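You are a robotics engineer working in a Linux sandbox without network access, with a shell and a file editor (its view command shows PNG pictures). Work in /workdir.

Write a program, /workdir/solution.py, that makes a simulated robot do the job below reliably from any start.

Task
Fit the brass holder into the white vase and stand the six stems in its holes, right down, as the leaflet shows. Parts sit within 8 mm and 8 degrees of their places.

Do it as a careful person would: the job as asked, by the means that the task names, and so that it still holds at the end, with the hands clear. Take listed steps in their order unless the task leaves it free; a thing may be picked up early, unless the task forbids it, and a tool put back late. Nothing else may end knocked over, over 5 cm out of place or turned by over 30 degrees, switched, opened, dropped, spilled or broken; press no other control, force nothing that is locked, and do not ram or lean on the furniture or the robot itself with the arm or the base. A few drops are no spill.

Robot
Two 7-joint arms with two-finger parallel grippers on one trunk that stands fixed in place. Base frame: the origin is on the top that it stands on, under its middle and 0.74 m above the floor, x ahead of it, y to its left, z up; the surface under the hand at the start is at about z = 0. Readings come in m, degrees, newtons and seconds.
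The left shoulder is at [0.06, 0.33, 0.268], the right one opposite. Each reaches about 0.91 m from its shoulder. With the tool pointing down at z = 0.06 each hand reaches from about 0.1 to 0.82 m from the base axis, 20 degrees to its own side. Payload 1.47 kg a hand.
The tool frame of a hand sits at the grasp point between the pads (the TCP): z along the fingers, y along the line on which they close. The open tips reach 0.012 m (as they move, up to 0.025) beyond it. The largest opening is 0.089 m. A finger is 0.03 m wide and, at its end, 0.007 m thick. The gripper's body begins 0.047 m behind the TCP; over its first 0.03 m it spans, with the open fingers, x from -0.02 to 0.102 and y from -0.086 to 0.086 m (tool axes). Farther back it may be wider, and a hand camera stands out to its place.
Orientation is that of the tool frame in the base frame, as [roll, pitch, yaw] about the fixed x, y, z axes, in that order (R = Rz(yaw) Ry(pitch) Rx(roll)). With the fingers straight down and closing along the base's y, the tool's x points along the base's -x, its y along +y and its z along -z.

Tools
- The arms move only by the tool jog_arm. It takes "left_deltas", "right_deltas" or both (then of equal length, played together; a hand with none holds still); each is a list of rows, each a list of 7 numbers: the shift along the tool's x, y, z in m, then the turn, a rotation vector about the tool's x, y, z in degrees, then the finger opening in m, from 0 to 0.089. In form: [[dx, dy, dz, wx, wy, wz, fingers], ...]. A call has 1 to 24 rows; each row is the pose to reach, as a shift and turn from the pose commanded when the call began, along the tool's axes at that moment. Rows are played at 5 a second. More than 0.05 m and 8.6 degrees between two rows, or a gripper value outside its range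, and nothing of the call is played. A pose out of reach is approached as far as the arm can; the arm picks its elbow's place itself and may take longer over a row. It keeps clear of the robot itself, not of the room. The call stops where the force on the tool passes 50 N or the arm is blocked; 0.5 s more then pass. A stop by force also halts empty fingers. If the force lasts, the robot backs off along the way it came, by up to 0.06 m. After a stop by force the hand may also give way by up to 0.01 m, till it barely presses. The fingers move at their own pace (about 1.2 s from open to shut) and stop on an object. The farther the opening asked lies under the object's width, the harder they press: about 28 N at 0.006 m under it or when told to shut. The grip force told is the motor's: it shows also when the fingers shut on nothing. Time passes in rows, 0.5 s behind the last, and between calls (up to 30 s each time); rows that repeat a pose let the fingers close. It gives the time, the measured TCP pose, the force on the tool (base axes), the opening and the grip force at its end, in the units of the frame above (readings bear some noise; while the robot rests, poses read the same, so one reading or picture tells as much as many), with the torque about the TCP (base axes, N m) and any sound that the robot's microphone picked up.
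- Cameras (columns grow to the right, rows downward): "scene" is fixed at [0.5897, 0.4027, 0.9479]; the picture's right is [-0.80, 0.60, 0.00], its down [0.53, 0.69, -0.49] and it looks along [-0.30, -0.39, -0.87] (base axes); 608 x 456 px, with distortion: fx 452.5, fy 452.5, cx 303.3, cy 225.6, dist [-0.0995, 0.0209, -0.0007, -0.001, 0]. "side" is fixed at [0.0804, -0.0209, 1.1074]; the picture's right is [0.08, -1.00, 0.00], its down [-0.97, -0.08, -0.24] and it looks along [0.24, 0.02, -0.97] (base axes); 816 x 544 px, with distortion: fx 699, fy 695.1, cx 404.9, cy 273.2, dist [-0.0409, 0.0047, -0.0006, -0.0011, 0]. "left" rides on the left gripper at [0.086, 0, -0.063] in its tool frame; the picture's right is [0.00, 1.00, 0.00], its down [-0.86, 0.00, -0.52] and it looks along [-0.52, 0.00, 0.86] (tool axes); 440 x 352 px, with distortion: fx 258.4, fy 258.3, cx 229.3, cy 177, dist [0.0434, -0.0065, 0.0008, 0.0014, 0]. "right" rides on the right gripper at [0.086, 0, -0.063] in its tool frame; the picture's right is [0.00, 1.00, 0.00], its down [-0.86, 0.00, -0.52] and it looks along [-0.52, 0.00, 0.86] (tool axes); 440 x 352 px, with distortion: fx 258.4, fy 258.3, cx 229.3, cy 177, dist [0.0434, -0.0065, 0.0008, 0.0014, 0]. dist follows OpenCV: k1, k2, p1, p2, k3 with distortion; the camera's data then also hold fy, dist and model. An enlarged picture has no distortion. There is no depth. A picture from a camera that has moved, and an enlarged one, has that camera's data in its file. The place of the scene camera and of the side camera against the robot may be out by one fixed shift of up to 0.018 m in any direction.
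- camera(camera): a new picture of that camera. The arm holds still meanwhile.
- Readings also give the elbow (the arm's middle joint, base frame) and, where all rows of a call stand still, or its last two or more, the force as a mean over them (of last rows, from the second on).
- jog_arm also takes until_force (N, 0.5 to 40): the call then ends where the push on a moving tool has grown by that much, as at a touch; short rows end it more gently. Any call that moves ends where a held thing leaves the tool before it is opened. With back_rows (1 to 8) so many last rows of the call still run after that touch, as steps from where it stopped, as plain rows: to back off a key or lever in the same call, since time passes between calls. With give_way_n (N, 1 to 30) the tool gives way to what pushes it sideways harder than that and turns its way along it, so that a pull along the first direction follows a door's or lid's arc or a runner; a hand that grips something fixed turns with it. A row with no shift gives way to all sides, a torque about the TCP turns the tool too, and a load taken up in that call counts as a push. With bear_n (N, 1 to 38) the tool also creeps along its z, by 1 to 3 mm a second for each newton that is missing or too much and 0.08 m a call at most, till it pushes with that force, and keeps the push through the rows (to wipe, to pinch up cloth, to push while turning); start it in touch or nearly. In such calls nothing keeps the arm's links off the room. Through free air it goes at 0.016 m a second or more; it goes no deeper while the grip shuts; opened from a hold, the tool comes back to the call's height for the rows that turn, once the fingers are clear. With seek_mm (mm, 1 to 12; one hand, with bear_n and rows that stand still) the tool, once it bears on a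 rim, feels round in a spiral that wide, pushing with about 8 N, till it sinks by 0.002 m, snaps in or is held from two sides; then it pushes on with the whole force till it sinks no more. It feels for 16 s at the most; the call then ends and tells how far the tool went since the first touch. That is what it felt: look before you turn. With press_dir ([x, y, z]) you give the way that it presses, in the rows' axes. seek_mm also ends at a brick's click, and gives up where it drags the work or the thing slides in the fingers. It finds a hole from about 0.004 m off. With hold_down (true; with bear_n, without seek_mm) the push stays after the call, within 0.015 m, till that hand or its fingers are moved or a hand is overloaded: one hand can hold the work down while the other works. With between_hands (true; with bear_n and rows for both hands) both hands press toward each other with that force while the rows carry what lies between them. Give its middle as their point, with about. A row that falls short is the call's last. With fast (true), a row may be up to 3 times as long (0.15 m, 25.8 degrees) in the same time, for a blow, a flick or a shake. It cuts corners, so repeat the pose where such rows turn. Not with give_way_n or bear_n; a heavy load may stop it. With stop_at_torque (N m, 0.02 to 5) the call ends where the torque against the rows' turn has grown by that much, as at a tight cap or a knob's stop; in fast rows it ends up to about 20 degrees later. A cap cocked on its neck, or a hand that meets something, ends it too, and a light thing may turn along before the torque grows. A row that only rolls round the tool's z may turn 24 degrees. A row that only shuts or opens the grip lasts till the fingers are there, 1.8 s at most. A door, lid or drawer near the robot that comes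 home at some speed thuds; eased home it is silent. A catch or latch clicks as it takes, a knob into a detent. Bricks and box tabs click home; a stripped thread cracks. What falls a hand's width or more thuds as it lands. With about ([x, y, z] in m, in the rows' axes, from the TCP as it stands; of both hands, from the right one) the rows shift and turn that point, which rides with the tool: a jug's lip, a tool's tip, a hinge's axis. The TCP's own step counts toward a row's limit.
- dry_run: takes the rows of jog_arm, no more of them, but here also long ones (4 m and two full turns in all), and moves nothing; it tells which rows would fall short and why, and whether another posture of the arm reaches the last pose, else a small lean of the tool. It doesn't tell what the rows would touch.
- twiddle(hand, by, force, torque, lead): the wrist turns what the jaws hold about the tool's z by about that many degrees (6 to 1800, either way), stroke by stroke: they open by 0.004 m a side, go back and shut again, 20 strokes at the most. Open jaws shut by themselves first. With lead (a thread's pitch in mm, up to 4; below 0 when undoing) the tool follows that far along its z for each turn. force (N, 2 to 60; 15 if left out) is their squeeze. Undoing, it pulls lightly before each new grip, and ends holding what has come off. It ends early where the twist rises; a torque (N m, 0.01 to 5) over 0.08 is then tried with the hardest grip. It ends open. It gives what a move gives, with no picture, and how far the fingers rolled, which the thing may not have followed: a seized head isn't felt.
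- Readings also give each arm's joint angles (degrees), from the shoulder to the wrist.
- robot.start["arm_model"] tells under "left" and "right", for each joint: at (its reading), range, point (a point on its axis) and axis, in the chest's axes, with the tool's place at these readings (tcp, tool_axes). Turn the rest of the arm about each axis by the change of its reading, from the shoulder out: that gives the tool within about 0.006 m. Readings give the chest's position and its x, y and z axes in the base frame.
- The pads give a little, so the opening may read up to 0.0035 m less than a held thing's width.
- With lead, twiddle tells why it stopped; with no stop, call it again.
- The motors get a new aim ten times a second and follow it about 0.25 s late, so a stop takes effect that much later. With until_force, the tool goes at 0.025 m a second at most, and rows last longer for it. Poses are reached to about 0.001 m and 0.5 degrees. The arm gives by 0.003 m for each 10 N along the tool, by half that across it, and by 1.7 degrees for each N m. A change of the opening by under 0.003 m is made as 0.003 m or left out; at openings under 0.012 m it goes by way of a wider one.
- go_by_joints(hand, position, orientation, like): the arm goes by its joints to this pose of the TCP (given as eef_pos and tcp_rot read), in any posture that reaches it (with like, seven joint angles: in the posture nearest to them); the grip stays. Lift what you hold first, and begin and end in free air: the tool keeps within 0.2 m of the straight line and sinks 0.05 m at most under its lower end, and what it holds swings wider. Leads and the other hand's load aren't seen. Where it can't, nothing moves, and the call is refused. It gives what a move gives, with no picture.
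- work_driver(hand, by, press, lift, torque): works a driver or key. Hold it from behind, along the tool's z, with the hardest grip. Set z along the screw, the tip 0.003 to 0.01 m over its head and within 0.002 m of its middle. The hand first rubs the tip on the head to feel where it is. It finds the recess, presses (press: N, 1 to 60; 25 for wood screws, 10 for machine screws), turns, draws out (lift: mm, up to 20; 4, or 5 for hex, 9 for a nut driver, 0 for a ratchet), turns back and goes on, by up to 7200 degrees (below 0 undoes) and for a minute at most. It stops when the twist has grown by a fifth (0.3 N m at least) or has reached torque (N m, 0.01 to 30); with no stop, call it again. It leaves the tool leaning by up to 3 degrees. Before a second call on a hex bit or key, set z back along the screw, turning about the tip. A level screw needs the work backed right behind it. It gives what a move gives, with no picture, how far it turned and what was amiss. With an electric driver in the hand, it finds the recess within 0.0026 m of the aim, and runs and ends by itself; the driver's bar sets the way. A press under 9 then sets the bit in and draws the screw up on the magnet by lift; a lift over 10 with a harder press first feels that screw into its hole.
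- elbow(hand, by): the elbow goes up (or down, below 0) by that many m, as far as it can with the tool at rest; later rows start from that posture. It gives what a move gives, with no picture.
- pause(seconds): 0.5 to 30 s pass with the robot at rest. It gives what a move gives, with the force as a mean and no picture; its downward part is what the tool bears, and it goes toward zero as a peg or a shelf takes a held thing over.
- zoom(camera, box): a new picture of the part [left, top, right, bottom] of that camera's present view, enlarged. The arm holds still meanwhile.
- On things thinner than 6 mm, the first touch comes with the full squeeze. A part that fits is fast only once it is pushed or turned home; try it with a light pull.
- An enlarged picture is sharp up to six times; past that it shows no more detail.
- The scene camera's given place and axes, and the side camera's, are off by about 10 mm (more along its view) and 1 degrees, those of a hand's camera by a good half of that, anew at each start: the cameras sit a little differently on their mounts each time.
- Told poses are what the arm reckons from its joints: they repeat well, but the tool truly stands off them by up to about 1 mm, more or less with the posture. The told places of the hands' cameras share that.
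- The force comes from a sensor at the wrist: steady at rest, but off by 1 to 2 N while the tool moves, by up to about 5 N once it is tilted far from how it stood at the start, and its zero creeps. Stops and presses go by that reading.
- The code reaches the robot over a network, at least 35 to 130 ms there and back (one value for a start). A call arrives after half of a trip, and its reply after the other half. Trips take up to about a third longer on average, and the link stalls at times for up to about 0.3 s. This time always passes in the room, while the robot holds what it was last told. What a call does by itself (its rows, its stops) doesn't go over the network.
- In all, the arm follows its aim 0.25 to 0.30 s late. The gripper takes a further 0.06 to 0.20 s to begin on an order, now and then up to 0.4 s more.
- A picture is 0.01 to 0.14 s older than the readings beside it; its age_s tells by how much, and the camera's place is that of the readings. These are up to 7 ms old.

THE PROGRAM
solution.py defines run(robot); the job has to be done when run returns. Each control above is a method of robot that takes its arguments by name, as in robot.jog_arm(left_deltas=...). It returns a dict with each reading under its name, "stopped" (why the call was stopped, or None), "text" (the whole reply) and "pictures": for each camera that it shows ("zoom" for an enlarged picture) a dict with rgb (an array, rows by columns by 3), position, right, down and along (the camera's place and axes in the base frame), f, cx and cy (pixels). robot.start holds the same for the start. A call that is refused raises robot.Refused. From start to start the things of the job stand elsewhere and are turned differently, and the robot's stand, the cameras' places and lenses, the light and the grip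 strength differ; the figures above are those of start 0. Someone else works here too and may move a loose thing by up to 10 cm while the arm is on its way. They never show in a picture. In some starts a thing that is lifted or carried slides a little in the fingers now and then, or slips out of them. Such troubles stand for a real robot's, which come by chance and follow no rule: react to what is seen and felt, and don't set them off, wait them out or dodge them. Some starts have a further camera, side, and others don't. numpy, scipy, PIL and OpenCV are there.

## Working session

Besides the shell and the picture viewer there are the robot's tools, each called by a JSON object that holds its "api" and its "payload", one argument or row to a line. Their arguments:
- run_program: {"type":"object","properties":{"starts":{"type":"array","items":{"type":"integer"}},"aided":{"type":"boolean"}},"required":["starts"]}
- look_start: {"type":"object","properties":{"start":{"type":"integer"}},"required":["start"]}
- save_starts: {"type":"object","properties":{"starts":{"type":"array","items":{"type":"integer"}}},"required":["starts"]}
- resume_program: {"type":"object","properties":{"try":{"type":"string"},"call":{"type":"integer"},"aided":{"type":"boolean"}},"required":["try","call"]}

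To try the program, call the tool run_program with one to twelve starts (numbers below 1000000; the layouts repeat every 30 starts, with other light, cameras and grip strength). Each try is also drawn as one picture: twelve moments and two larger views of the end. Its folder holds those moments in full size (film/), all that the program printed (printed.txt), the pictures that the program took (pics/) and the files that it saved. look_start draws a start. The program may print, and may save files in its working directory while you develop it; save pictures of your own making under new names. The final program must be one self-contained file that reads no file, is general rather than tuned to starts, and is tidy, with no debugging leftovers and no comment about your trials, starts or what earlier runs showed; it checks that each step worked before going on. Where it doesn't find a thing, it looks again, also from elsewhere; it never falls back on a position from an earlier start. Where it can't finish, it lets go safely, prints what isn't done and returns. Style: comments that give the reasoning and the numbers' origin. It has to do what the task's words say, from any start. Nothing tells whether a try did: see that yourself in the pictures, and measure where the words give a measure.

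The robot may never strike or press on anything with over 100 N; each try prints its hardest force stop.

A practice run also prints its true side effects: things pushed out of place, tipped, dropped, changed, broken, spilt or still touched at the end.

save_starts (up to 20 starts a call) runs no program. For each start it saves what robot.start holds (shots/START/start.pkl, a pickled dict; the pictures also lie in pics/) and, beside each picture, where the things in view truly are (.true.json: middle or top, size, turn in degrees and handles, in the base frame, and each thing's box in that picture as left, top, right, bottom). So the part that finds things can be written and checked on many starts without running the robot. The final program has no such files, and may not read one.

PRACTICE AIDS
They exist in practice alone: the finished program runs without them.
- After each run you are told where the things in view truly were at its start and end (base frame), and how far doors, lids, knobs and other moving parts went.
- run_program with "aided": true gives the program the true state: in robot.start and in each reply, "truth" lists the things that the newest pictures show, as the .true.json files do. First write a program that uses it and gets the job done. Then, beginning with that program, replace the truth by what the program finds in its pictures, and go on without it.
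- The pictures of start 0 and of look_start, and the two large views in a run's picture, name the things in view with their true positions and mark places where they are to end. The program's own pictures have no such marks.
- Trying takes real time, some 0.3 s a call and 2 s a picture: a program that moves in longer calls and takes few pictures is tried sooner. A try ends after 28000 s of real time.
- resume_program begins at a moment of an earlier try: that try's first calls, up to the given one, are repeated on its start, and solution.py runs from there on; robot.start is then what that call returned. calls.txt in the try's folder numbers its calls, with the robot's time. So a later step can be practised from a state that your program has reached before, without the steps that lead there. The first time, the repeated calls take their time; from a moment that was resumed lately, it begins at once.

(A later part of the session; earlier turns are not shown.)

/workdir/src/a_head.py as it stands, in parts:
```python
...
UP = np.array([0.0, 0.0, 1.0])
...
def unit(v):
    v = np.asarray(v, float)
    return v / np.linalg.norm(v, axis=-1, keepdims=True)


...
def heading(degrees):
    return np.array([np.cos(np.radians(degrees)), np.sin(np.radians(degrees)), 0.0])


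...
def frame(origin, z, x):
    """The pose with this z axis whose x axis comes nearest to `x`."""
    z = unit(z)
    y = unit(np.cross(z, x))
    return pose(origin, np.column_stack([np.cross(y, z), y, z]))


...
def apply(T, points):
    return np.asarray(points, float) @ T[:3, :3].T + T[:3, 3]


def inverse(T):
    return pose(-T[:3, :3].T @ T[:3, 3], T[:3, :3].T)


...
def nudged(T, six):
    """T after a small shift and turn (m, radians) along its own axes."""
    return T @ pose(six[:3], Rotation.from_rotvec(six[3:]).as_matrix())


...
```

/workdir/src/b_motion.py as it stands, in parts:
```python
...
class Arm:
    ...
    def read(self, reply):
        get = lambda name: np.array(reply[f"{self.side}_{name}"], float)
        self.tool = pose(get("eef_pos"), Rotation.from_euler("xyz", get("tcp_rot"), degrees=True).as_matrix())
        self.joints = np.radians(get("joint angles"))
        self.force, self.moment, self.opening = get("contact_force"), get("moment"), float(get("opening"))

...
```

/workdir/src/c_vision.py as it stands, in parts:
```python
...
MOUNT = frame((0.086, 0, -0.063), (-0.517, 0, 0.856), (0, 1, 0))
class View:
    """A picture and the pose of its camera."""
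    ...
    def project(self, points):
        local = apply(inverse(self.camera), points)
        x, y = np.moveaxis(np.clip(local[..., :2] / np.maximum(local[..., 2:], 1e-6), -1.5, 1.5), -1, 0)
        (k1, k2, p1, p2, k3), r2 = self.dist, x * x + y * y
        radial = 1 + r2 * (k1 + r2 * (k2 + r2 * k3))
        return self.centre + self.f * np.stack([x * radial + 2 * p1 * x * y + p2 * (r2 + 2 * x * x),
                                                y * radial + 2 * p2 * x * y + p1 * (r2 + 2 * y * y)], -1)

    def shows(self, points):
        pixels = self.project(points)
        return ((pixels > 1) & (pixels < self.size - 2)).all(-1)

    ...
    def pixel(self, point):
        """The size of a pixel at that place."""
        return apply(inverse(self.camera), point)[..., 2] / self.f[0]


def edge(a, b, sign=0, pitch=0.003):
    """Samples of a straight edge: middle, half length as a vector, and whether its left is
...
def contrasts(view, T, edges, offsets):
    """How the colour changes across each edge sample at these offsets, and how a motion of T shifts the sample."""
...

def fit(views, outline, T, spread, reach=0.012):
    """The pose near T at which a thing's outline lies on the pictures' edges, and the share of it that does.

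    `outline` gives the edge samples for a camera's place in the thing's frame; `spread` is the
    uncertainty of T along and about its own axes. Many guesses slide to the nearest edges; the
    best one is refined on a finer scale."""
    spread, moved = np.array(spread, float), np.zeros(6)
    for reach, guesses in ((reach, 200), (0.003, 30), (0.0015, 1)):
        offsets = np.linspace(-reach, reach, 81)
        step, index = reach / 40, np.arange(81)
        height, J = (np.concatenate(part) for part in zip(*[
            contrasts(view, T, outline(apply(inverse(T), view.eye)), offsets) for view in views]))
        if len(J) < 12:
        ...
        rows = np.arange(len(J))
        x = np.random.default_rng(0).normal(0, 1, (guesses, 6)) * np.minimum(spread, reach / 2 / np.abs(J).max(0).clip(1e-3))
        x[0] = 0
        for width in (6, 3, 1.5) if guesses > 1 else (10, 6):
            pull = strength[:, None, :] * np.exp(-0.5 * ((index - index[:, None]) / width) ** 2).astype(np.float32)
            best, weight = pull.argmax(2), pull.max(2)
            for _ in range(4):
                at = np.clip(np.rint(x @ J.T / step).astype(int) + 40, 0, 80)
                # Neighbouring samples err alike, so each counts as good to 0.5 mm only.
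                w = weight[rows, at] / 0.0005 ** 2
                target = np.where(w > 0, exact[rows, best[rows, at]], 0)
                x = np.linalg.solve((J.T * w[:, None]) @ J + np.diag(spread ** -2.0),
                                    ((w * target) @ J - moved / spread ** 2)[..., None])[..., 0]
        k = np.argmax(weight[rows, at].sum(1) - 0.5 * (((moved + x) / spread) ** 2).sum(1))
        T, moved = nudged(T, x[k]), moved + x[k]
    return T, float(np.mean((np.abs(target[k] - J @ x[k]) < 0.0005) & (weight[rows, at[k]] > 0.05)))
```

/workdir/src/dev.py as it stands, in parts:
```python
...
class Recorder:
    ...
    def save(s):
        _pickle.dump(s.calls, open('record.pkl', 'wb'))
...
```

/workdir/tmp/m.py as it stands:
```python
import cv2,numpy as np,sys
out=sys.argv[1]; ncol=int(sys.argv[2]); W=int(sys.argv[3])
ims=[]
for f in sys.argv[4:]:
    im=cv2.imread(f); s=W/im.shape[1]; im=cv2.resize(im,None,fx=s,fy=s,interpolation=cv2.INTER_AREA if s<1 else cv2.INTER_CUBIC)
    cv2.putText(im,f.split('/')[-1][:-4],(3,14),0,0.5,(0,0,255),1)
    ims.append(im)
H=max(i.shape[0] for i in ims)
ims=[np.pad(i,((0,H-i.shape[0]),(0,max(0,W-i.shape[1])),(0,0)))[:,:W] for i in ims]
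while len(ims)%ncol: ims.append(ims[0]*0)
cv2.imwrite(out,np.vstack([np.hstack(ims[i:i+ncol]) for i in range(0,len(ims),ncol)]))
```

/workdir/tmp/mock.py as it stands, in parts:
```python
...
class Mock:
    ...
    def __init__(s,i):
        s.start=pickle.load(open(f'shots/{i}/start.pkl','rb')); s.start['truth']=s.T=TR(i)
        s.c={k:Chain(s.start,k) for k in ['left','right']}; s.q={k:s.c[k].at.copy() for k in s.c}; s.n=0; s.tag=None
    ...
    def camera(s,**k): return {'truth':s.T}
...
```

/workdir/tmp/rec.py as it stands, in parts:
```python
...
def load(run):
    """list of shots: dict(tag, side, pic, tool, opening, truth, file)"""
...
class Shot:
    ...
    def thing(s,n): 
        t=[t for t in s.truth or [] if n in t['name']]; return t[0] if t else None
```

View /workdir/tmp/m1.png

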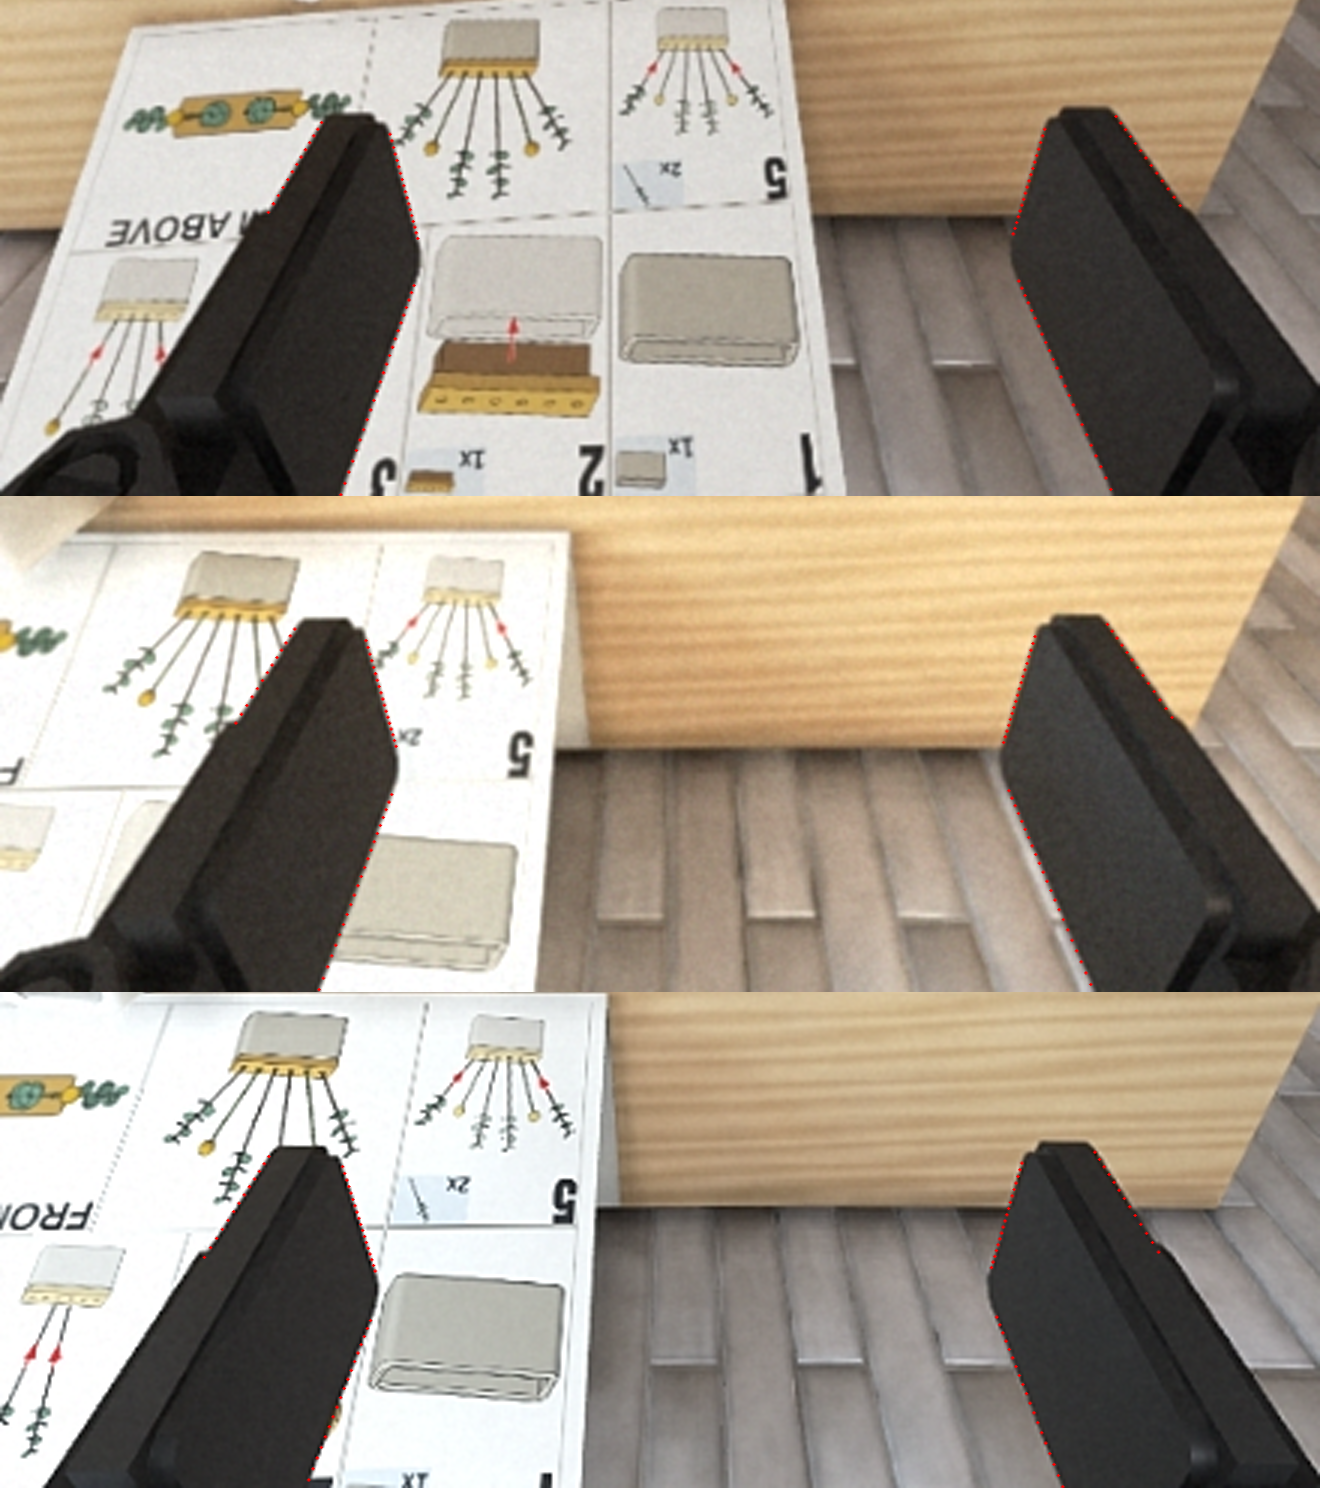

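```bash
cd /workdir && python - <<'EOF'
s=open('src/c_vision.py').read()
s=s.replace("def fit(views, outline, T, spread, reach=0.012):","def fit(views, outline, T, spread, reach=0.012, noise=0.0005):")
s=s.replace("""                # Neighbouring samples err alike, so each counts as good to 0.5 mm only.
                w = weight[rows, at] / 0.0005 ** 2""","""                w = weight[rows, at] / (noise if guesses == 1 else 0.0005) ** 2""")
s=s.replace("""uncertainty of T along and about its own axes. Many""","""uncertainty of T along and about its own axes, `noise` that of a sample. Many""")
open('src/c_vision.py','w').write(s)
EOF
cat >> tmp/fing.py <<'EOF'
EOF
cat > tmp/vis.py <<'EOF'
import sys,pickle,glob,os,time; sys.path.insert(0,'tmp')
exec(open('src/a_head.py').read()); exec(open('src/c_vision.py').read()); np.set_printoptions(suppress=True,precision=2,linewidth=200)
from rec import *
def draw(view,T,edges,name=None,scale=2,im=None,col=(0,0,255)):
    if im is None: im=cv2.resize(view.rgb[...,::-1].astype(np.uint8),None,fx=scale,fy=scale,interpolation=cv2.INTER_CUBIC)
    for u,v in view.project(apply(T,edges[:,:3])): cv2.circle(im,(int(((u+.5)*scale-.5)*16),int(((v+.5)*scale-.5)*16)),12,col,-1,cv2.LINE_AA,4)
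    if name: cv2.imwrite(name,im)
    return im
def six(T): return np.r_[T[:3,3]*1000,Rotation.from_matrix(T[:3,:3]).as_rotvec(degrees=True)]
def matches(view,T,E,reach=0.0012):
    """indices of samples, and measured points (world) on their edges"""
    idx=np.flatnonzero(view.shows(apply(T,E[:,:3]))); off=np.linspace(-reach*2,reach*2,161)
    h,J=contrasts(view,T,E[idx],off); h=h[:,40:121]; off=off[40:121]; k=h.argmax(1); r=np.arange(len(k)); ok=(k>0)&(k<80)&(h.max(1)>12); k=k.clip(1,79)
    d=off[k]+(off[1]-off[0])*(h[r,k+1]-h[r,k-1])/np.maximum(2*(2*h[r,k]-h[r,k+1]-h[r,k-1]),1e-6)
    return idx[ok],apply(T,E[idx,:3]+J[:,:3]*d[:,None])[ok],d[ok]
def sheet(ims,name,ncol):
    while len(ims)%ncol: ims.append(ims[0]*0)
    cv2.imwrite(name,np.vstack([np.hstack(ims[i:i+ncol]) for i in range(0,len(ims),ncol)]))
EOF
cat > tmp/fing.py <<'EOF'
exec(open('tmp/vis.py').read())
def lines(p):
    y=0.0445; ztip,xfar,xnear,yout,ythick,xthick,sa,sb,sc,sd,ztop=p
    L=[((0.011,y+sa,ztip),(-0.011,y-sa,ztip)),((xfar,y,0.007),(xfar,y+sb,-0.022)),((xnear,yout+sc,-0.004),(xnear,yout,0.010)),((xthick,ythick+sd,-0.026),(xthick,ythick,-0.010)),((xnear,0.0505,ztop),(xnear,0.047,ztop))]
    return L+[(np.array(b)*(1,-1,1),np.array(a)*(1,-1,1)) for a,b in L]
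def model(p):
    E=[edge(a,b,-1,0.0012) for a,b in lines(p)]
    return np.concatenate(E),np.concatenate([[i]*len(e) for i,e in enumerate(E)])
p0=np.array([0.012,-0.015,0.015,0.0515,0.0565,0.0105,0,0,0,0,0.012]); p=p0.copy()
cams=[]
for i in range(30):
    s=pickle.load(open(f'shots/{i}/start.pkl','rb'))
    for side in ('left','right'): cams.append([View(s['pictures'][side],MOUNT)])
from scipy.sparse import lil_matrix
for it in range(3):
    E,which=model(p); obs=[]; X=[]
    for vs in cams:
        T,q=fit(vs,lambda e:E,np.eye(4),[0.004]*3+[0.008]*3,noise=0.0002); X.append(six(T)*np.r_[[1e-3]*3,[np.pi/180]*3])
        i,P,d=matches(vs[0],T,E,0.001 if it else 0.0015); obs.append((which[i],unit(P-vs[0].eye)))
    def res(z):
        L=np.array(lines(z[:len(p)])); r=[]
        for k,(w,ray) in enumerate(obs):
            x=z[len(p)+6*k:][:6]; T=nudged(np.eye(4),x); A=apply(T,L[:,0])-MOUNT[:3,3]; B=apply(T,L[:,1])-MOUNT[:3,3]
            n=unit(np.cross(A,B)); r+=[(n[w]*ray).sum(1)*258/0.35,np.r_[(inverse(T)@MOUNT)[:3,3]-MOUNT[:3,3],x[3:]]/np.r_[[0.003]*3,[0.005]*3]]
        return np.concatenate(r+[(z[:len(p)]-p0)/0.003])
    z=np.r_[p,np.concatenate(X)]; S=lil_matrix((len(res(z)),len(z))); S[:,:len(p)]=1; o=0
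    for k,(w,_) in enumerate(obs): S[o:o+len(w)+6,len(p)+6*k:len(p)+6*k+6]=1; o+=len(w)+6
    sol=least_squares(res,z,jac_sparsity=S,x_scale='jac',loss='soft_l1',f_scale=2,max_nfev=40,tr_options=dict(atol=1e-12,btol=1e-12)); p=sol.x[:len(p)]
    M=np.array([six(inverse(MOUNT)@inverse(nudged(np.eye(4),x))@MOUNT) for x in sol.x[len(p):].reshape(-1,6)])
    print(p*1000,'rms',np.median(np.abs(sol.fun))*0.35,'mean',M.mean(0),'sd',M.std(0))
print(np.linalg.norm(M[:,:3],axis=1).round(1)); print(np.linalg.norm(M[:,3:],axis=1).round(2))
np.save('tmp/fing.npy',p)
E,_=model(p); sheet([draw(vs[0],fit(vs,lambda e:E,np.eye(4),[0.004]*3+[0.008]*3,noise=0.0002)[0],E,None,3)[560:] for vs in cams[:2]],'tmp/m1.png',1)
EOF
export OMP_NUM_THREADS=1; time python tmp/fing.py
```

```text
[ 11.68 -14.62  15.7   51.42  58.01   8.13   0.01  -0.09   0.03   0.18  10.61] rms 0.08227807720096963 mean [ 0.3  -0.12  0.25 -0.03  0.23  0.05] sd [3.94 2.95 6.09 0.4  0.38 0.33]
[ 11.72 -14.63  15.7   51.41  58.     8.15   0.01  -0.09   0.03   0.14  10.65] rms 0.07866662431514611 mean [ 0.26 -0.11  0.27 -0.05  0.24  0.03] sd [4.   2.93 6.08 0.48 0.39 0.31]
[ 11.66 -14.62  15.7   51.42  58.04   8.1    0.01  -0.09   0.03   0.13  10.6 ] rms 0.07809350197359324 mean [ 0.25 -0.09  0.25 -0.04  0.24  0.03] sd [4.01 2.95 6.07 0.44 0.39 0.31]
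[ 7.  15.2  4.8  8.3  0.4  7.3  4.5  4.3  1.2  8.4  4.8 10.8  8.   9.3  3.9 13.6  6.7 12.8  3.2  9.   5.7  9.1  2.5  4.8 12.5  7.5  6.1 10.3  6.9  8.8 11.  13.5  4.2 13.9  5.3  8.4  7.   2.5  4.8
  6.4  6.9  4.1  9.2  8.3  2.4  6.8  9.6  7.2  2.1  3.2  2.8  7.7  0.7  8.2  4.7 14.1  9.8  9.3  7.5  2.1]
[0.59 0.4  0.79 0.41 0.54 0.32 0.43 0.19 1.2  0.36 0.64 0.71 0.6  0.43 0.98 0.95 0.9  2.33 0.68 2.11 0.76 0.12 0.44 0.45 0.28 0.53 0.35 0.25 0.16 0.61 0.86 0.82 0.45 0.8  0.75 0.24 0.35 0.28 0.36
 0.33 0.16 0.29 0.45 0.49 0.3  0.3  0.41 0.24 0.63 0.12 0.53 0.4  0.57 0.5  1.36 0.42 0.57 0.31 0.96 1.11]
real	0m10.507s
user	0m9.603s
sys	0m0.912s
```

View /workdir/tmp/m1.png

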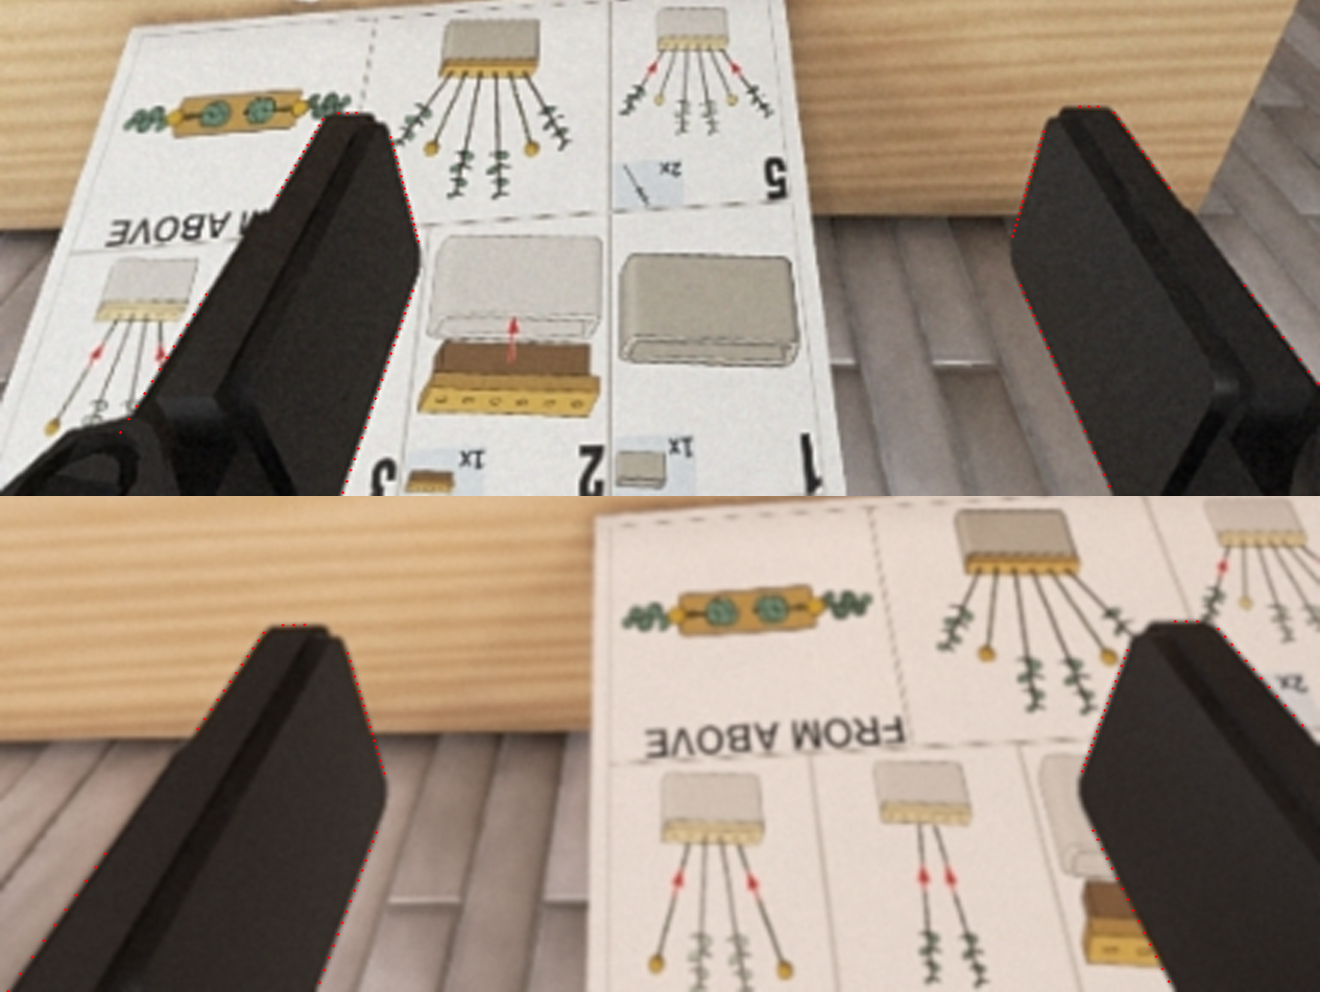

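```bash
cd /workdir && cat >> src/c_vision.py <<'EOF'
def finger_outline(eye=None):
    """The silhouette of the fully open fingers in the tool frame: the pad's end and far side, the finger's back and tip."""
    lines = np.array([[(0.011, 0.0445, 0.0117), (-0.011, 0.0445, 0.0117)],
                      [(-0.0146, 0.0445, 0.007), (-0.0146, 0.0444, -0.022)],
                      [(0.0157, 0.0514, -0.004), (0.0157, 0.0514, 0.010)],
                      [(0.0081, 0.0581, -0.024), (0.0081, 0.058, -0.011)],
                      [(0.0157, 0.0505, 0.0106), (0.0157, 0.047, 0.0106)]])
    return np.concatenate([edge(a, b, -1, 0.0012) for a, b in np.r_[lines, lines[:, ::-1] * (1, -1, 1)]])


# The holder's frame is at the middle of its top. Its holes, from close pictures: the place along
# the plate, the outward tilt in degrees, and the depth along the bore as felt with a stem.
PLATE = np.array([0.166, 0.052, 0.014])
HOLES = [(-0.065, -32.5, 0.045), (-0.039, -19.5, 0.0417), (-0.013, -6.5, 0.0392),
         (0.013, 6.5, 0.0392), (0.039, 19.5, 0.0417), (0.065, 32.5, 0.045)]
RIMS = np.array([[0.013, 0.0045, 0.0045], [0.039, 0.0047, 0.0045], [0.065, 0.005, 0.0045]])


def holder_outline(eye):
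    """The plate's edges and the holes' rims that show from there."""
    middle, half = np.array([0, 0, -PLATE[2] / 2]), PLATE / 2
    edges = []
    for i, j, k in ((0, 1, 2), (1, 2, 0), (2, 0, 1)):
        for signs in itertools.product((-1, 1), repeat=2):
            centre = middle.copy()
            centre[[j, k]] += signs * half[[j, k]]
            # How wide the two faces at this edge look; the edges of a face seen as a mere line blur together.
            facing = signs * unit(eye - centre)[[j, k]] * PLATE[[k, j]]
            if facing.max() > 0.001 and not ((facing > 0.0001) & (facing < 0.001)).any():
                along = np.eye(3)[i] * (half[i] - 0.001)
                edges.append(edge(centre - along, centre + along, pitch=0.004 if i == 0 else 0.002))
    if unit(eye)[2] > 0.2:
        angles = np.arange(12) * np.pi / 6
        ring = np.c_[np.cos(angles), np.sin(angles), np.zeros(12)]
        for x, a, b in np.r_[RIMS, RIMS * (-1, 1, 1)]:
            edges.append(np.c_[ring * (a, b, 0) + (x, 0, 0), np.cross(UP, ring) * (a, b, 0) * 0.12, np.zeros(12)])
    return np.concatenate(edges)


# The vase's frame is at the middle of its rim.
VASE = np.array([0.168, 0.056, 0.085])
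RIM = np.array([0.084, 0.028, 0.075, 0.019])


def vase_outline(eye=None):
    """The straight parts of the rim's outer and inner edges; the rim is brighter than what lies beside it."""
    edges = []
    for (x, y), corner, sign in ((RIM[:2], 0.012, 1), (RIM[2:], 0.006, -1)):
        for flip in (1, -1):
            edges += [edge(flip * np.array([x - corner, y, 0]), flip * np.array([corner - x, y, 0]), sign, 0.004),
                      edge(flip * np.array([x, corner - y, 0]), flip * np.array([x, y - corner, 0]), sign, 0.002)]
    return np.concatenate(edges)


EOF
cat >> tmp/vis.py <<'EOF'
def mounts(S):
    M={}
    for side in ('left','right'):
        v=[View(s.pic,MOUNT) for s in S if s.side==side and s.tag=='start']
        T,q=fit(v,finger_outline,np.eye(4),[0.006]*3+[0.008]*3,0.02)
        v=[View(s.pic,MOUNT) for s in S if s.side==side and s.tag=='finger_open']
        T2,q2=fit(v,finger_outline,T,[0.002]*3+[0.01]*3,0.004,0.0001)
        M[side]=inverse(T2)@MOUNT
        if VERB: print(side,six(inverse(MOUNT)@inverse(T)@MOUNT),round(q,2),six(inverse(MOUNT)@M[side]),round(q2,2))
    return M
VERB=True
def true_holder(t):
    return frame(np.array(t['centre'])+(0,0,0.023),UP,heading(t['yaw']))
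def true_vase(t):
    return frame([*t['centre'][:2],0.085],UP,heading(t['yaw']))
EOF
cat > tmp/t1.py <<'EOF'
exec(open('tmp/vis.py').read())
ims=[]
for r in ['009_start37','009_start32','009_start41']:
    S=load(r); M=mounts(S)
    for s in S:
        if s.tag in('holder_side','holder_over','holder_around','holder_lifted','holder_pre','holder_seated','hole_look','hole_zoom','hole_out') and s.thing('holder') and (r.endswith('37') or s.tag[:7]=='holder_'):
            v=View(s.pic,s.tool@M[s.side]); H0=true_holder(s.thing('holder')); t=time.time()
            H,q=fit([v],holder_outline,H0,[0.004]*3+([0.01,0.01,0.02] if s.thing('holder')['tilt']==0 else [0.08,0.1,0.03]))
            print(s.side[0],s.tag.ljust(14),six(inverse(H0)@H),'cam',v.camera[:3,:3].T@(H-H0)[:3,3]*1000,round(q,2),s.thing('holder')['tilt'],round(time.time()-t,2))
            if len(ims)<12 and s.tag in ('holder_over','holder_lifted','hole_zoom'): ims.append(draw(v,H,holder_outline(apply(inverse(H),v.eye)),scale=1.5))
    v=[View(s.pic,s.tool@M[s.side]) for s in S if s.tag in('vase_a','vase_b')]; V0=true_vase([s for s in S if s.tag=='vase_b'][0].thing('white'))
    for vs in (v[:1],v[1:],v):
        V,q=fit(vs,vase_outline,V0,[0.004,0.004,0.002,0.004,0.004,0.03]); print('vase',six(inverse(V0)@V),round(q,2))
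    ims.append(draw(v[0],V,vase_outline(),scale=1.5))
sheet(ims[:2]+ims[5:9],'tmp/m1.png',2)
EOF
python tmp/t1.py
```

```text
left [-3.77 -5.67  4.29  0.18  0.07  0.16] 1.0 [-3.74 -4.5   3.66  0.93  0.01  0.17] 1.0
right [ 1.49  2.39 -5.2  -0.13  0.15  0.02] 1.0 [ 1.1   2.07 -5.22 -0.28  0.25 -0.03] 1.0
r holder_side    [ 0.89  0.46 -0.33  0.02 -0.04 -0.42] cam [-0.46 -0.93 -0.19] 0.81 0 0.07
r holder_over    [ 0.6  -0.01 -0.71  0.09 -0.16 -0.42] cam [ 0.01 -0.88  0.29] 0.87 0 0.05
r holder_around  [-0.27  0.11 -0.72  0.02 -0.27 -0.41] cam [-0.12 -0.15  0.76] 0.9 0 0.05
r holder_lifted  [-0.47 -0.02 -1.15  0.02 -0.08 -0.24] cam [ 0.02 -0.2   1.23] 0.9 0 0.04
r holder_pre     [-0.03  0.66 -0.63  0.02  0.27 -0.36] cam [-0.66 -0.3   0.55] 0.93 0 0.04
r holder_seated  [ 2.23  1.31  0.42 -0.06 -0.11 -0.56] cam [-1.25 -1.69 -1.56] 0.8 0 0.06
r hole_look      [ 0.56  0.37 -0.69 -0.11  0.11 -0.34] cam [-0.48 -0.68  0.48] 0.87 0 0.07
r hole_zoom      [ 0.43  0.3  -0.53 -0.26  0.11 -0.37] cam [-0.36 -0.53  0.38] 0.91 0 0.07
r hole_out       [ 0.64  0.05 -0.74 -0.27  0.05 -0.14] cam [-0.55 -0.79  0.18] 0.9 0 0.07
l hole_look      [ 0.08 -0.43 -0.69  0.23  0.06 -0.16] cam [ 0.17 -0.59  0.54] 0.83 0 0.08
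l hole_zoom      [ 0.13 -0.38 -0.57  0.19  0.02 -0.12] cam [ 0.2  -0.48  0.47] 0.89 0 0.07
l hole_out       [-0.17 -0.59 -0.78  0.4   0.06 -0.21] cam [-0.06 -0.68  0.72] 0.9 0 0.07
l hole_look      [-0.31 -0.61 -0.69  0.19  0.1  -0.27] cam [-0.06 -0.63  0.73] 0.86 0 0.07
l hole_zoom      [-0.22 -0.42 -0.52  0.21  0.   -0.16] cam [-0.04 -0.48  0.51] 0.9 0 0.07
l hole_out       [ 0.23 -0.82 -0.56  0.3   0.06 -0.36] cam [ 0.42 -0.3   0.88] 0.86 0 0.07
r hole_look      [ 0.73 -0.45 -0.52 -0.3   0.1  -0.2 ] cam [-0.52 -0.79 -0.32] 0.89 0 0.06
r hole_zoom      [ 0.53 -0.31 -0.51 -0.22  0.11 -0.31] cam [-0.33 -0.7  -0.2 ] 0.91 0 0.06
r hole_out       [ 1.02 -0.12 -0.49 -0.25  0.01 -0.34] cam [-0.79 -0.81  0.02] 0.94 0 0.07
r hole_look      [ 1.42 -0.95 -0.23 -0.21 -0.07 -0.71] cam [-1.08 -1.1  -0.77] 0.86 0 0.05
r hole_zoom      [ 1.21 -0.96 -0.12 -0.21 -0.02 -0.67] cam [-0.97 -0.9  -0.82] 0.84 0 0.05
r hole_out       [ 1.3   0.3  -0.54 -0.3   0.03  0.17] cam [-0.81 -1.09  0.46] 0.83 0 0.06
l hole_look      [ 0.04  0.7  -0.65 -0.09  0.02  0.58] cam [-0.38 -0.4   0.78] 0.83 0 0.05
l hole_zoom      [ 0.16  0.25 -0.27 -0.06 -0.08  0.53] cam [-0.29 -0.1   0.27] 0.89 0 0.05
l hole_out       [ 0.12 -0.23 -0.57 -0.13 -0.14  0.27] cam [-0.41 -0.45 -0.16] 0.85 0 0.06
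vase [ 0.91  0.84 -3.79 -0.1  -0.01  0.37] 0.78
vase [ 0.92  0.34 -4.18  0.04 -0.09  0.02] 0.6
vase [ 0.94  0.71 -3.54 -0.01 -0.25  0.18] 0.69
left [ 2.48  2.95  0.35 -0.02  0.13 -0.06] 0.98 [ 1.97  2.69  0.35 -0.14  0.3  -0.12] 1.0
right [ 1.48  3.41 13.4  -0.02 -0.08 -0.3 ] 1.0 [ 1.31  2.95 13.45 -0.3  -0.04 -0.31] 1.0
r holder_side    [-2.52  1.63 -0.89 -3.73 -5.49 -0.09] cam [-1.63  1.68  2.07] 0.81 8 0.07
r holder_over    [-2.57  1.74 -0.06 -4.56 -5.74 -0.14] cam [-1.75  2.15  1.39] 0.82 8 0.06
r holder_around  [-1.64  1.53 -0.42 -5.2  -5.43 -0.14] cam [-1.54  1.17  1.21] 0.93 8 0.04
r holder_lifted  [-1.52  1.48 -0.1  -4.04 -4.82 -0.13] cam [-1.49  1.23  0.88] 0.87 7 0.04
r holder_pre     [-1.58  1.74 -0.47 -4.06 -4.47 -0.03] cam [-1.75  1.09  1.22] 0.93 6 0.04
r holder_seated  [ -4.96   0.34  -2.05   0.57 -11.6    0.37] cam [-0.42  3.23  4.28] 0.83 12 0.06
vase [-0.7   1.1  -0.16 -0.09 -0.06 -0.34] 0.62
vase [-0.27 -0.33 -3.   -0.17  0.07 -0.5 ] 0.58
vase [-0.64 -0.21 -3.21 -0.01  0.2  -0.44] 0.6
left [ 0.42  5.44  0.07  0.1  -0.12 -0.32] 0.99 [ 0.71  5.92 -0.31  0.4  -0.31 -0.31] 1.0
right [-0.39  6.41  5.41  0.06 -0.09  0.46] 1.0 [ 0.7   6.1   5.37 -0.05 -0.61  0.64] 1.0
r holder_side    [-2.29 -0.8  -1.43  2.59 -6.62 -0.27] cam [0.84 1.21 2.41] 0.76 7 0.07
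r holder_over    [-2.09 -0.75 -0.94  2.5  -6.71 -0.32] cam [0.77 1.29 1.89] 0.74 7 0.06
r holder_around  [-1.63 -1.02 -1.2   2.36 -6.5  -0.29] cam [1.04 0.77 1.86] 0.94 7 0.04
r holder_lifted  [-2.1  -0.43 -0.77  1.82 -6.3   0.13] cam [0.45 1.4  1.75] 0.94 7 0.04
r holder_pre     [-3.07 -0.29 -0.31  1.87 -6.41  0.15] cam [0.33 2.46 1.86] 0.94 7 0.04
r holder_seated  [ -4.58   1.22  -1.26  -0.42 -11.73  -0.01] cam [-1.15  3.39  3.35] 0.86 12 0.06
vase [-0.49 -1.1  -3.88  0.13 -0.03  0.57] 0.6
vase [-0.83 -0.66 -3.49 -0.08 -0.    0.42] 0.57
vase [-0.68 -0.77 -3.36  0.07  0.12  0.47] 0.6Traceback (most recent call last):
  File "/workdir/tmp/t1.py", line 15, in <module>
    sheet(ims[:2]+ims[5:9],'tmp/m1.png',2)
    ~~~~~^^^^^^^^^^^^^^^^^^^^^^^^^^^^^^^^^
  File "<string>", line 18, in sheet
    return _nx.concatenate(arrs, 1, dtype=dtype, casting=casting)
           ~~~~~~~~~~~~~~~^^^^^^^^^^^^^^^^^^^^^^^^^^^^^^^^^^^^^^^
ValueError: all the input array dimensions except for the concatenation axis must match exactly, but along dimension 0, the array at index 0 has size 526 and the array at index 1 has size 528
```

View /workdir/tmp/m1.png

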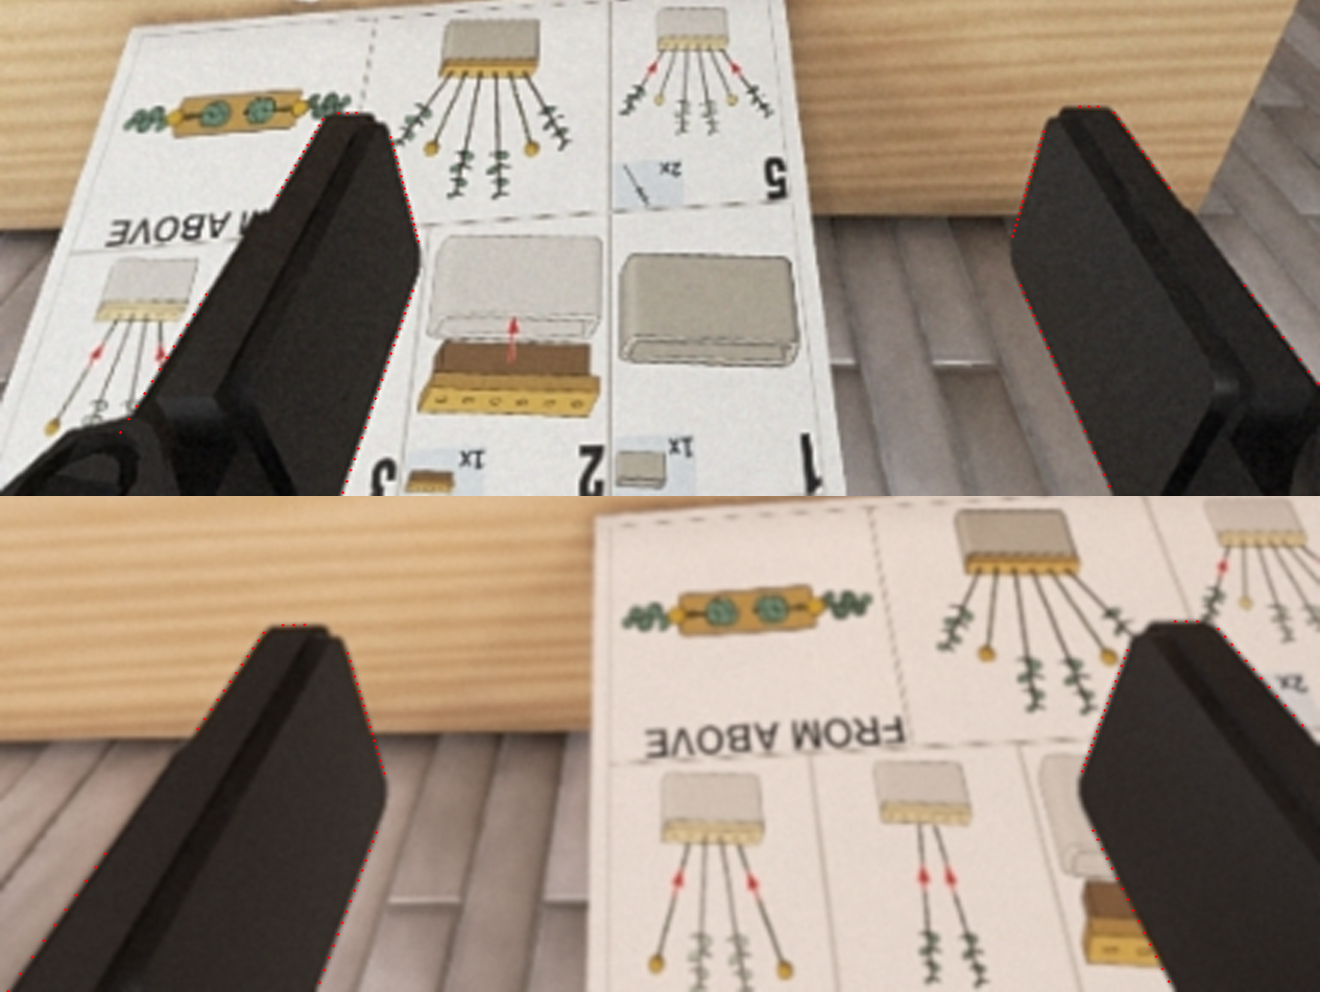

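```bash
cd /workdir && python - <<'EOF'
s=open('tmp/vis.py').read()
s=s.replace("def sheet(ims,name,ncol):\n","def sheet(ims,name,ncol):\n    h=max(i.shape[0] for i in ims); w=max(i.shape[1] for i in ims); ims=[np.pad(i,((0,h-i.shape[0]),(0,w-i.shape[1]),(0,0))) for i in ims]\n")
open('tmp/vis.py','w').write(s)
EOF
cat > tmp/t1.py <<'EOF'
exec(open('tmp/vis.py').read()); VERB=False
ims=[]
for r in ['009_start37','009_start32']:
    S=load(r); M=mounts(S)
    v=[View(s.pic,s.tool@M[s.side]) for s in S if s.tag in('vase_a','vase_b')]; V0=true_vase([s for s in S if s.tag=='vase_b'][0].thing('white'))
    V,q=fit(v,vase_outline,V0,[0.004,0.004,0.002,0.004,0.004,0.03])
    for w in v:
        im=draw(w,V,vase_outline(),scale=3.5); u=int(w.project(V[:3,3])[0]*3.5); ims.append(im[:900,max(0,u-330):u+270])
sheet(ims[:2]+ims[2:3],'tmp/m1.png',3)
EOF
python tmp/t1.py; python tmp/m.py tmp/m2.png 2 660 runs/007_start0/pics/*_zoom.png 2>/dev/null; ls runs/007_start0/pics/*.png | head -12
```

```text
runs/007_start0/pics/000_left.png
runs/007_start0/pics/000_right.png
runs/007_start0/pics/000_scene.png
runs/007_start0/pics/000_side.png
runs/007_start0/pics/003_right.png
runs/007_start0/pics/004_zoom.png
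runs/007_start0/pics/005_zoom.png
runs/007_start0/pics/006_zoom.png
runs/007_start0/pics/009_right.png
runs/007_start0/pics/010_zoom.png
runs/007_start0/pics/011_zoom.png
runs/007_start0/pics/025_left.png
```

View /workdir/tmp/m1.png

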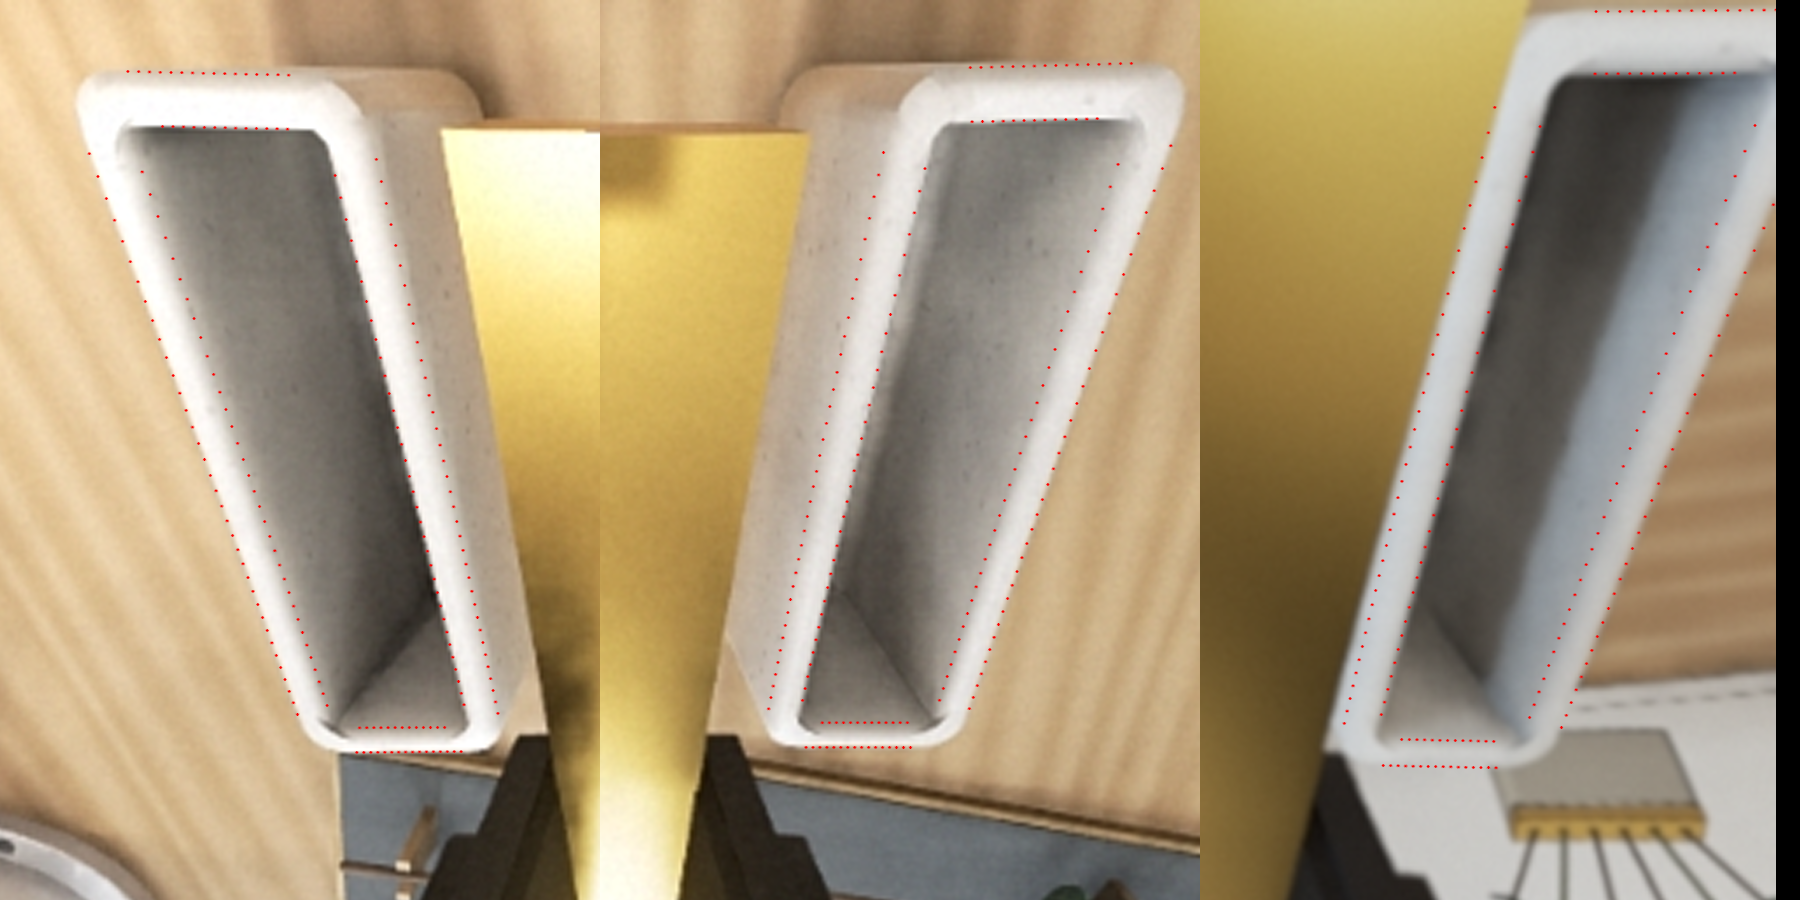

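```bash
cd /workdir && python - <<'EOF'
s=open('src/c_vision.py').read()
old=s[s.index("RIM = np.array([0.084"):]
new='''RIM = np.array([0.003, 0.003, 0.009])


def vase_outline(eye):
    """The rim is rounded, so only its silhouettes are sharp: the outer edge of a far wall, the inner of a near one."""
    edges = []
    for i, sign in itertools.product((0, 1), (1, -1)):
        out = sign * np.eye(3)[i]
        along = np.cross(UP, out)
        for side, radius, wall in ((1, RIM[0], VASE[i] / 2), (-1, RIM[1], VASE[i] / 2 - RIM[2])):
            if side * (eye @ out - wall) < 0:
                centre = (wall - side * radius) * out - radius * UP
                touch = centre + side * radius * unit(np.cross(along, eye - centre))
                half = side * along * (VASE[1 - i] / 2 - 0.013)
                edges.append(edge(touch - half, touch + half, 1, 0.004 if i else 0.0015))
    return np.concatenate(edges)


'''
s=s.replace(old,new)
open('src/c_vision.py','w').write(s)
EOF
cat > tmp/t1.py <<'EOF'
exec(open('tmp/vis.py').read()); VERB=False
import sys
sets=[]; hs=[]
for r in sys.argv[1:]:
    S=load(r); M=mounts(S)
    v=[View(s.pic,s.tool@M[s.side]) for s in S if s.tag in('vase_a','vase_b')]; V0=true_vase([s for s in S if s.tag=='vase_b'][0].thing('white'))
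    sets.append((v,V0))
    for s in S:
        if s.tag in('holder_around','holder_lifted','holder_pre','holder_gripped') or (s.tag=='hole_zoom' and s.thing('holder')['tilt']==0):
            v=View(s.pic,s.tool@M[s.side]); H,q=fit([v],holder_outline,true_holder(s.thing('holder')),[0.004]*3+[0.08,0.1,0.03]); hs.append((v,H))
for it in range(2):
    obs=[]
    for v,V0 in sets:
        V,q=fit(v,vase_outline,V0,[0.004,0.004,0.002,0.004,0.004,0.03]); print(six(inverse(V0)@V),round(q,2))
        obs.append((V,[(w,*matches(w,V,vase_outline(apply(inverse(V),w.eye)))[:2]) for w in v]))
    def res(z):
        RIM[:]=z[:3]; r=[]
        for k,(V,o) in enumerate(obs):
            x=z[3+6*k:][:6]; T=nudged(V,x)
            for w,i,P in o:
                E=vase_outline(apply(inverse(V),w.eye))[i]; n=unit(np.cross(E[:,3:6],E[:,:3]-apply(inverse(T),w.eye))); r.append(((apply(inverse(T),P)-E[:,:3])*n).sum(1)/0.0003)
            r+=[[(T[2,3]-0.085)/0.0004],T[2,:2]/0.002]
        return np.concatenate(r+[(z[:3]-[0.003,0.003,0.009])/0.003])
    sol=least_squares(res,np.r_[RIM,np.zeros(6*len(obs))],x_scale=0.001,loss='soft_l1'); RIM[:]=sol.x[:3]; print('RIM',RIM*1000,np.median(np.abs(sol.fun))*0.3)
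# rims
acc={}
for v,H in hs:
    E=holder_outline(apply(inverse(H),v.eye)); i,P,d=matches(v,H,E,0.0012)
    e=apply(inverse(H),v.eye); P=apply(inverse(H),P); P=e+(P-e)*(e[2]/(e[2]-P[:,2:])); n0=len(E)-72
    for j,p in zip(i,P):
        if j>=n0: acc.setdefault((j-n0)//12%3,[]).append((abs(p[0]),p[1],v.pixel(H[:3,3])))
for k,a in acc.items():
    a=np.array(a); s=least_squares(lambda z:(np.hypot((a[:,0]-z[0])/z[1],a[:,1]/z[2])-1)*30,RIMS[k],x_scale=0.001,loss='cauchy'); print(k,s.x*1000,len(a),np.median(np.abs(s.fun))*0.15)
EOF
python tmp/t1.py 009_start37 009_start32 009_start41
```

```text
[ 0.9   0.68 -1.51 -0.03 -0.33  0.17] 1.0
[-0.5  -0.22 -1.15 -0.03  0.05 -0.45] 0.84
[-0.69 -0.7  -1.33 -0.01  0.2   0.52] 0.97
RIM [5.09 3.67 8.92] 0.07191656922652472
[ 0.84  0.67 -0.29 -0.02 -0.32  0.16] 1.0
[-0.48 -0.19 -0.05  0.06  0.13 -0.42] 0.84
[-0.64 -0.76 -0.08  0.09  0.16  0.49] 0.98
RIM [5.08 3.65 8.92] 0.07424865435812333
0 [13.19  4.62  4.5 ] 393 0.12877852613256124
1 [39.77  5.04  4.62] 382 0.13464926366762126
2 [66.14  5.21  4.85] 361 0.18489410239559645
```

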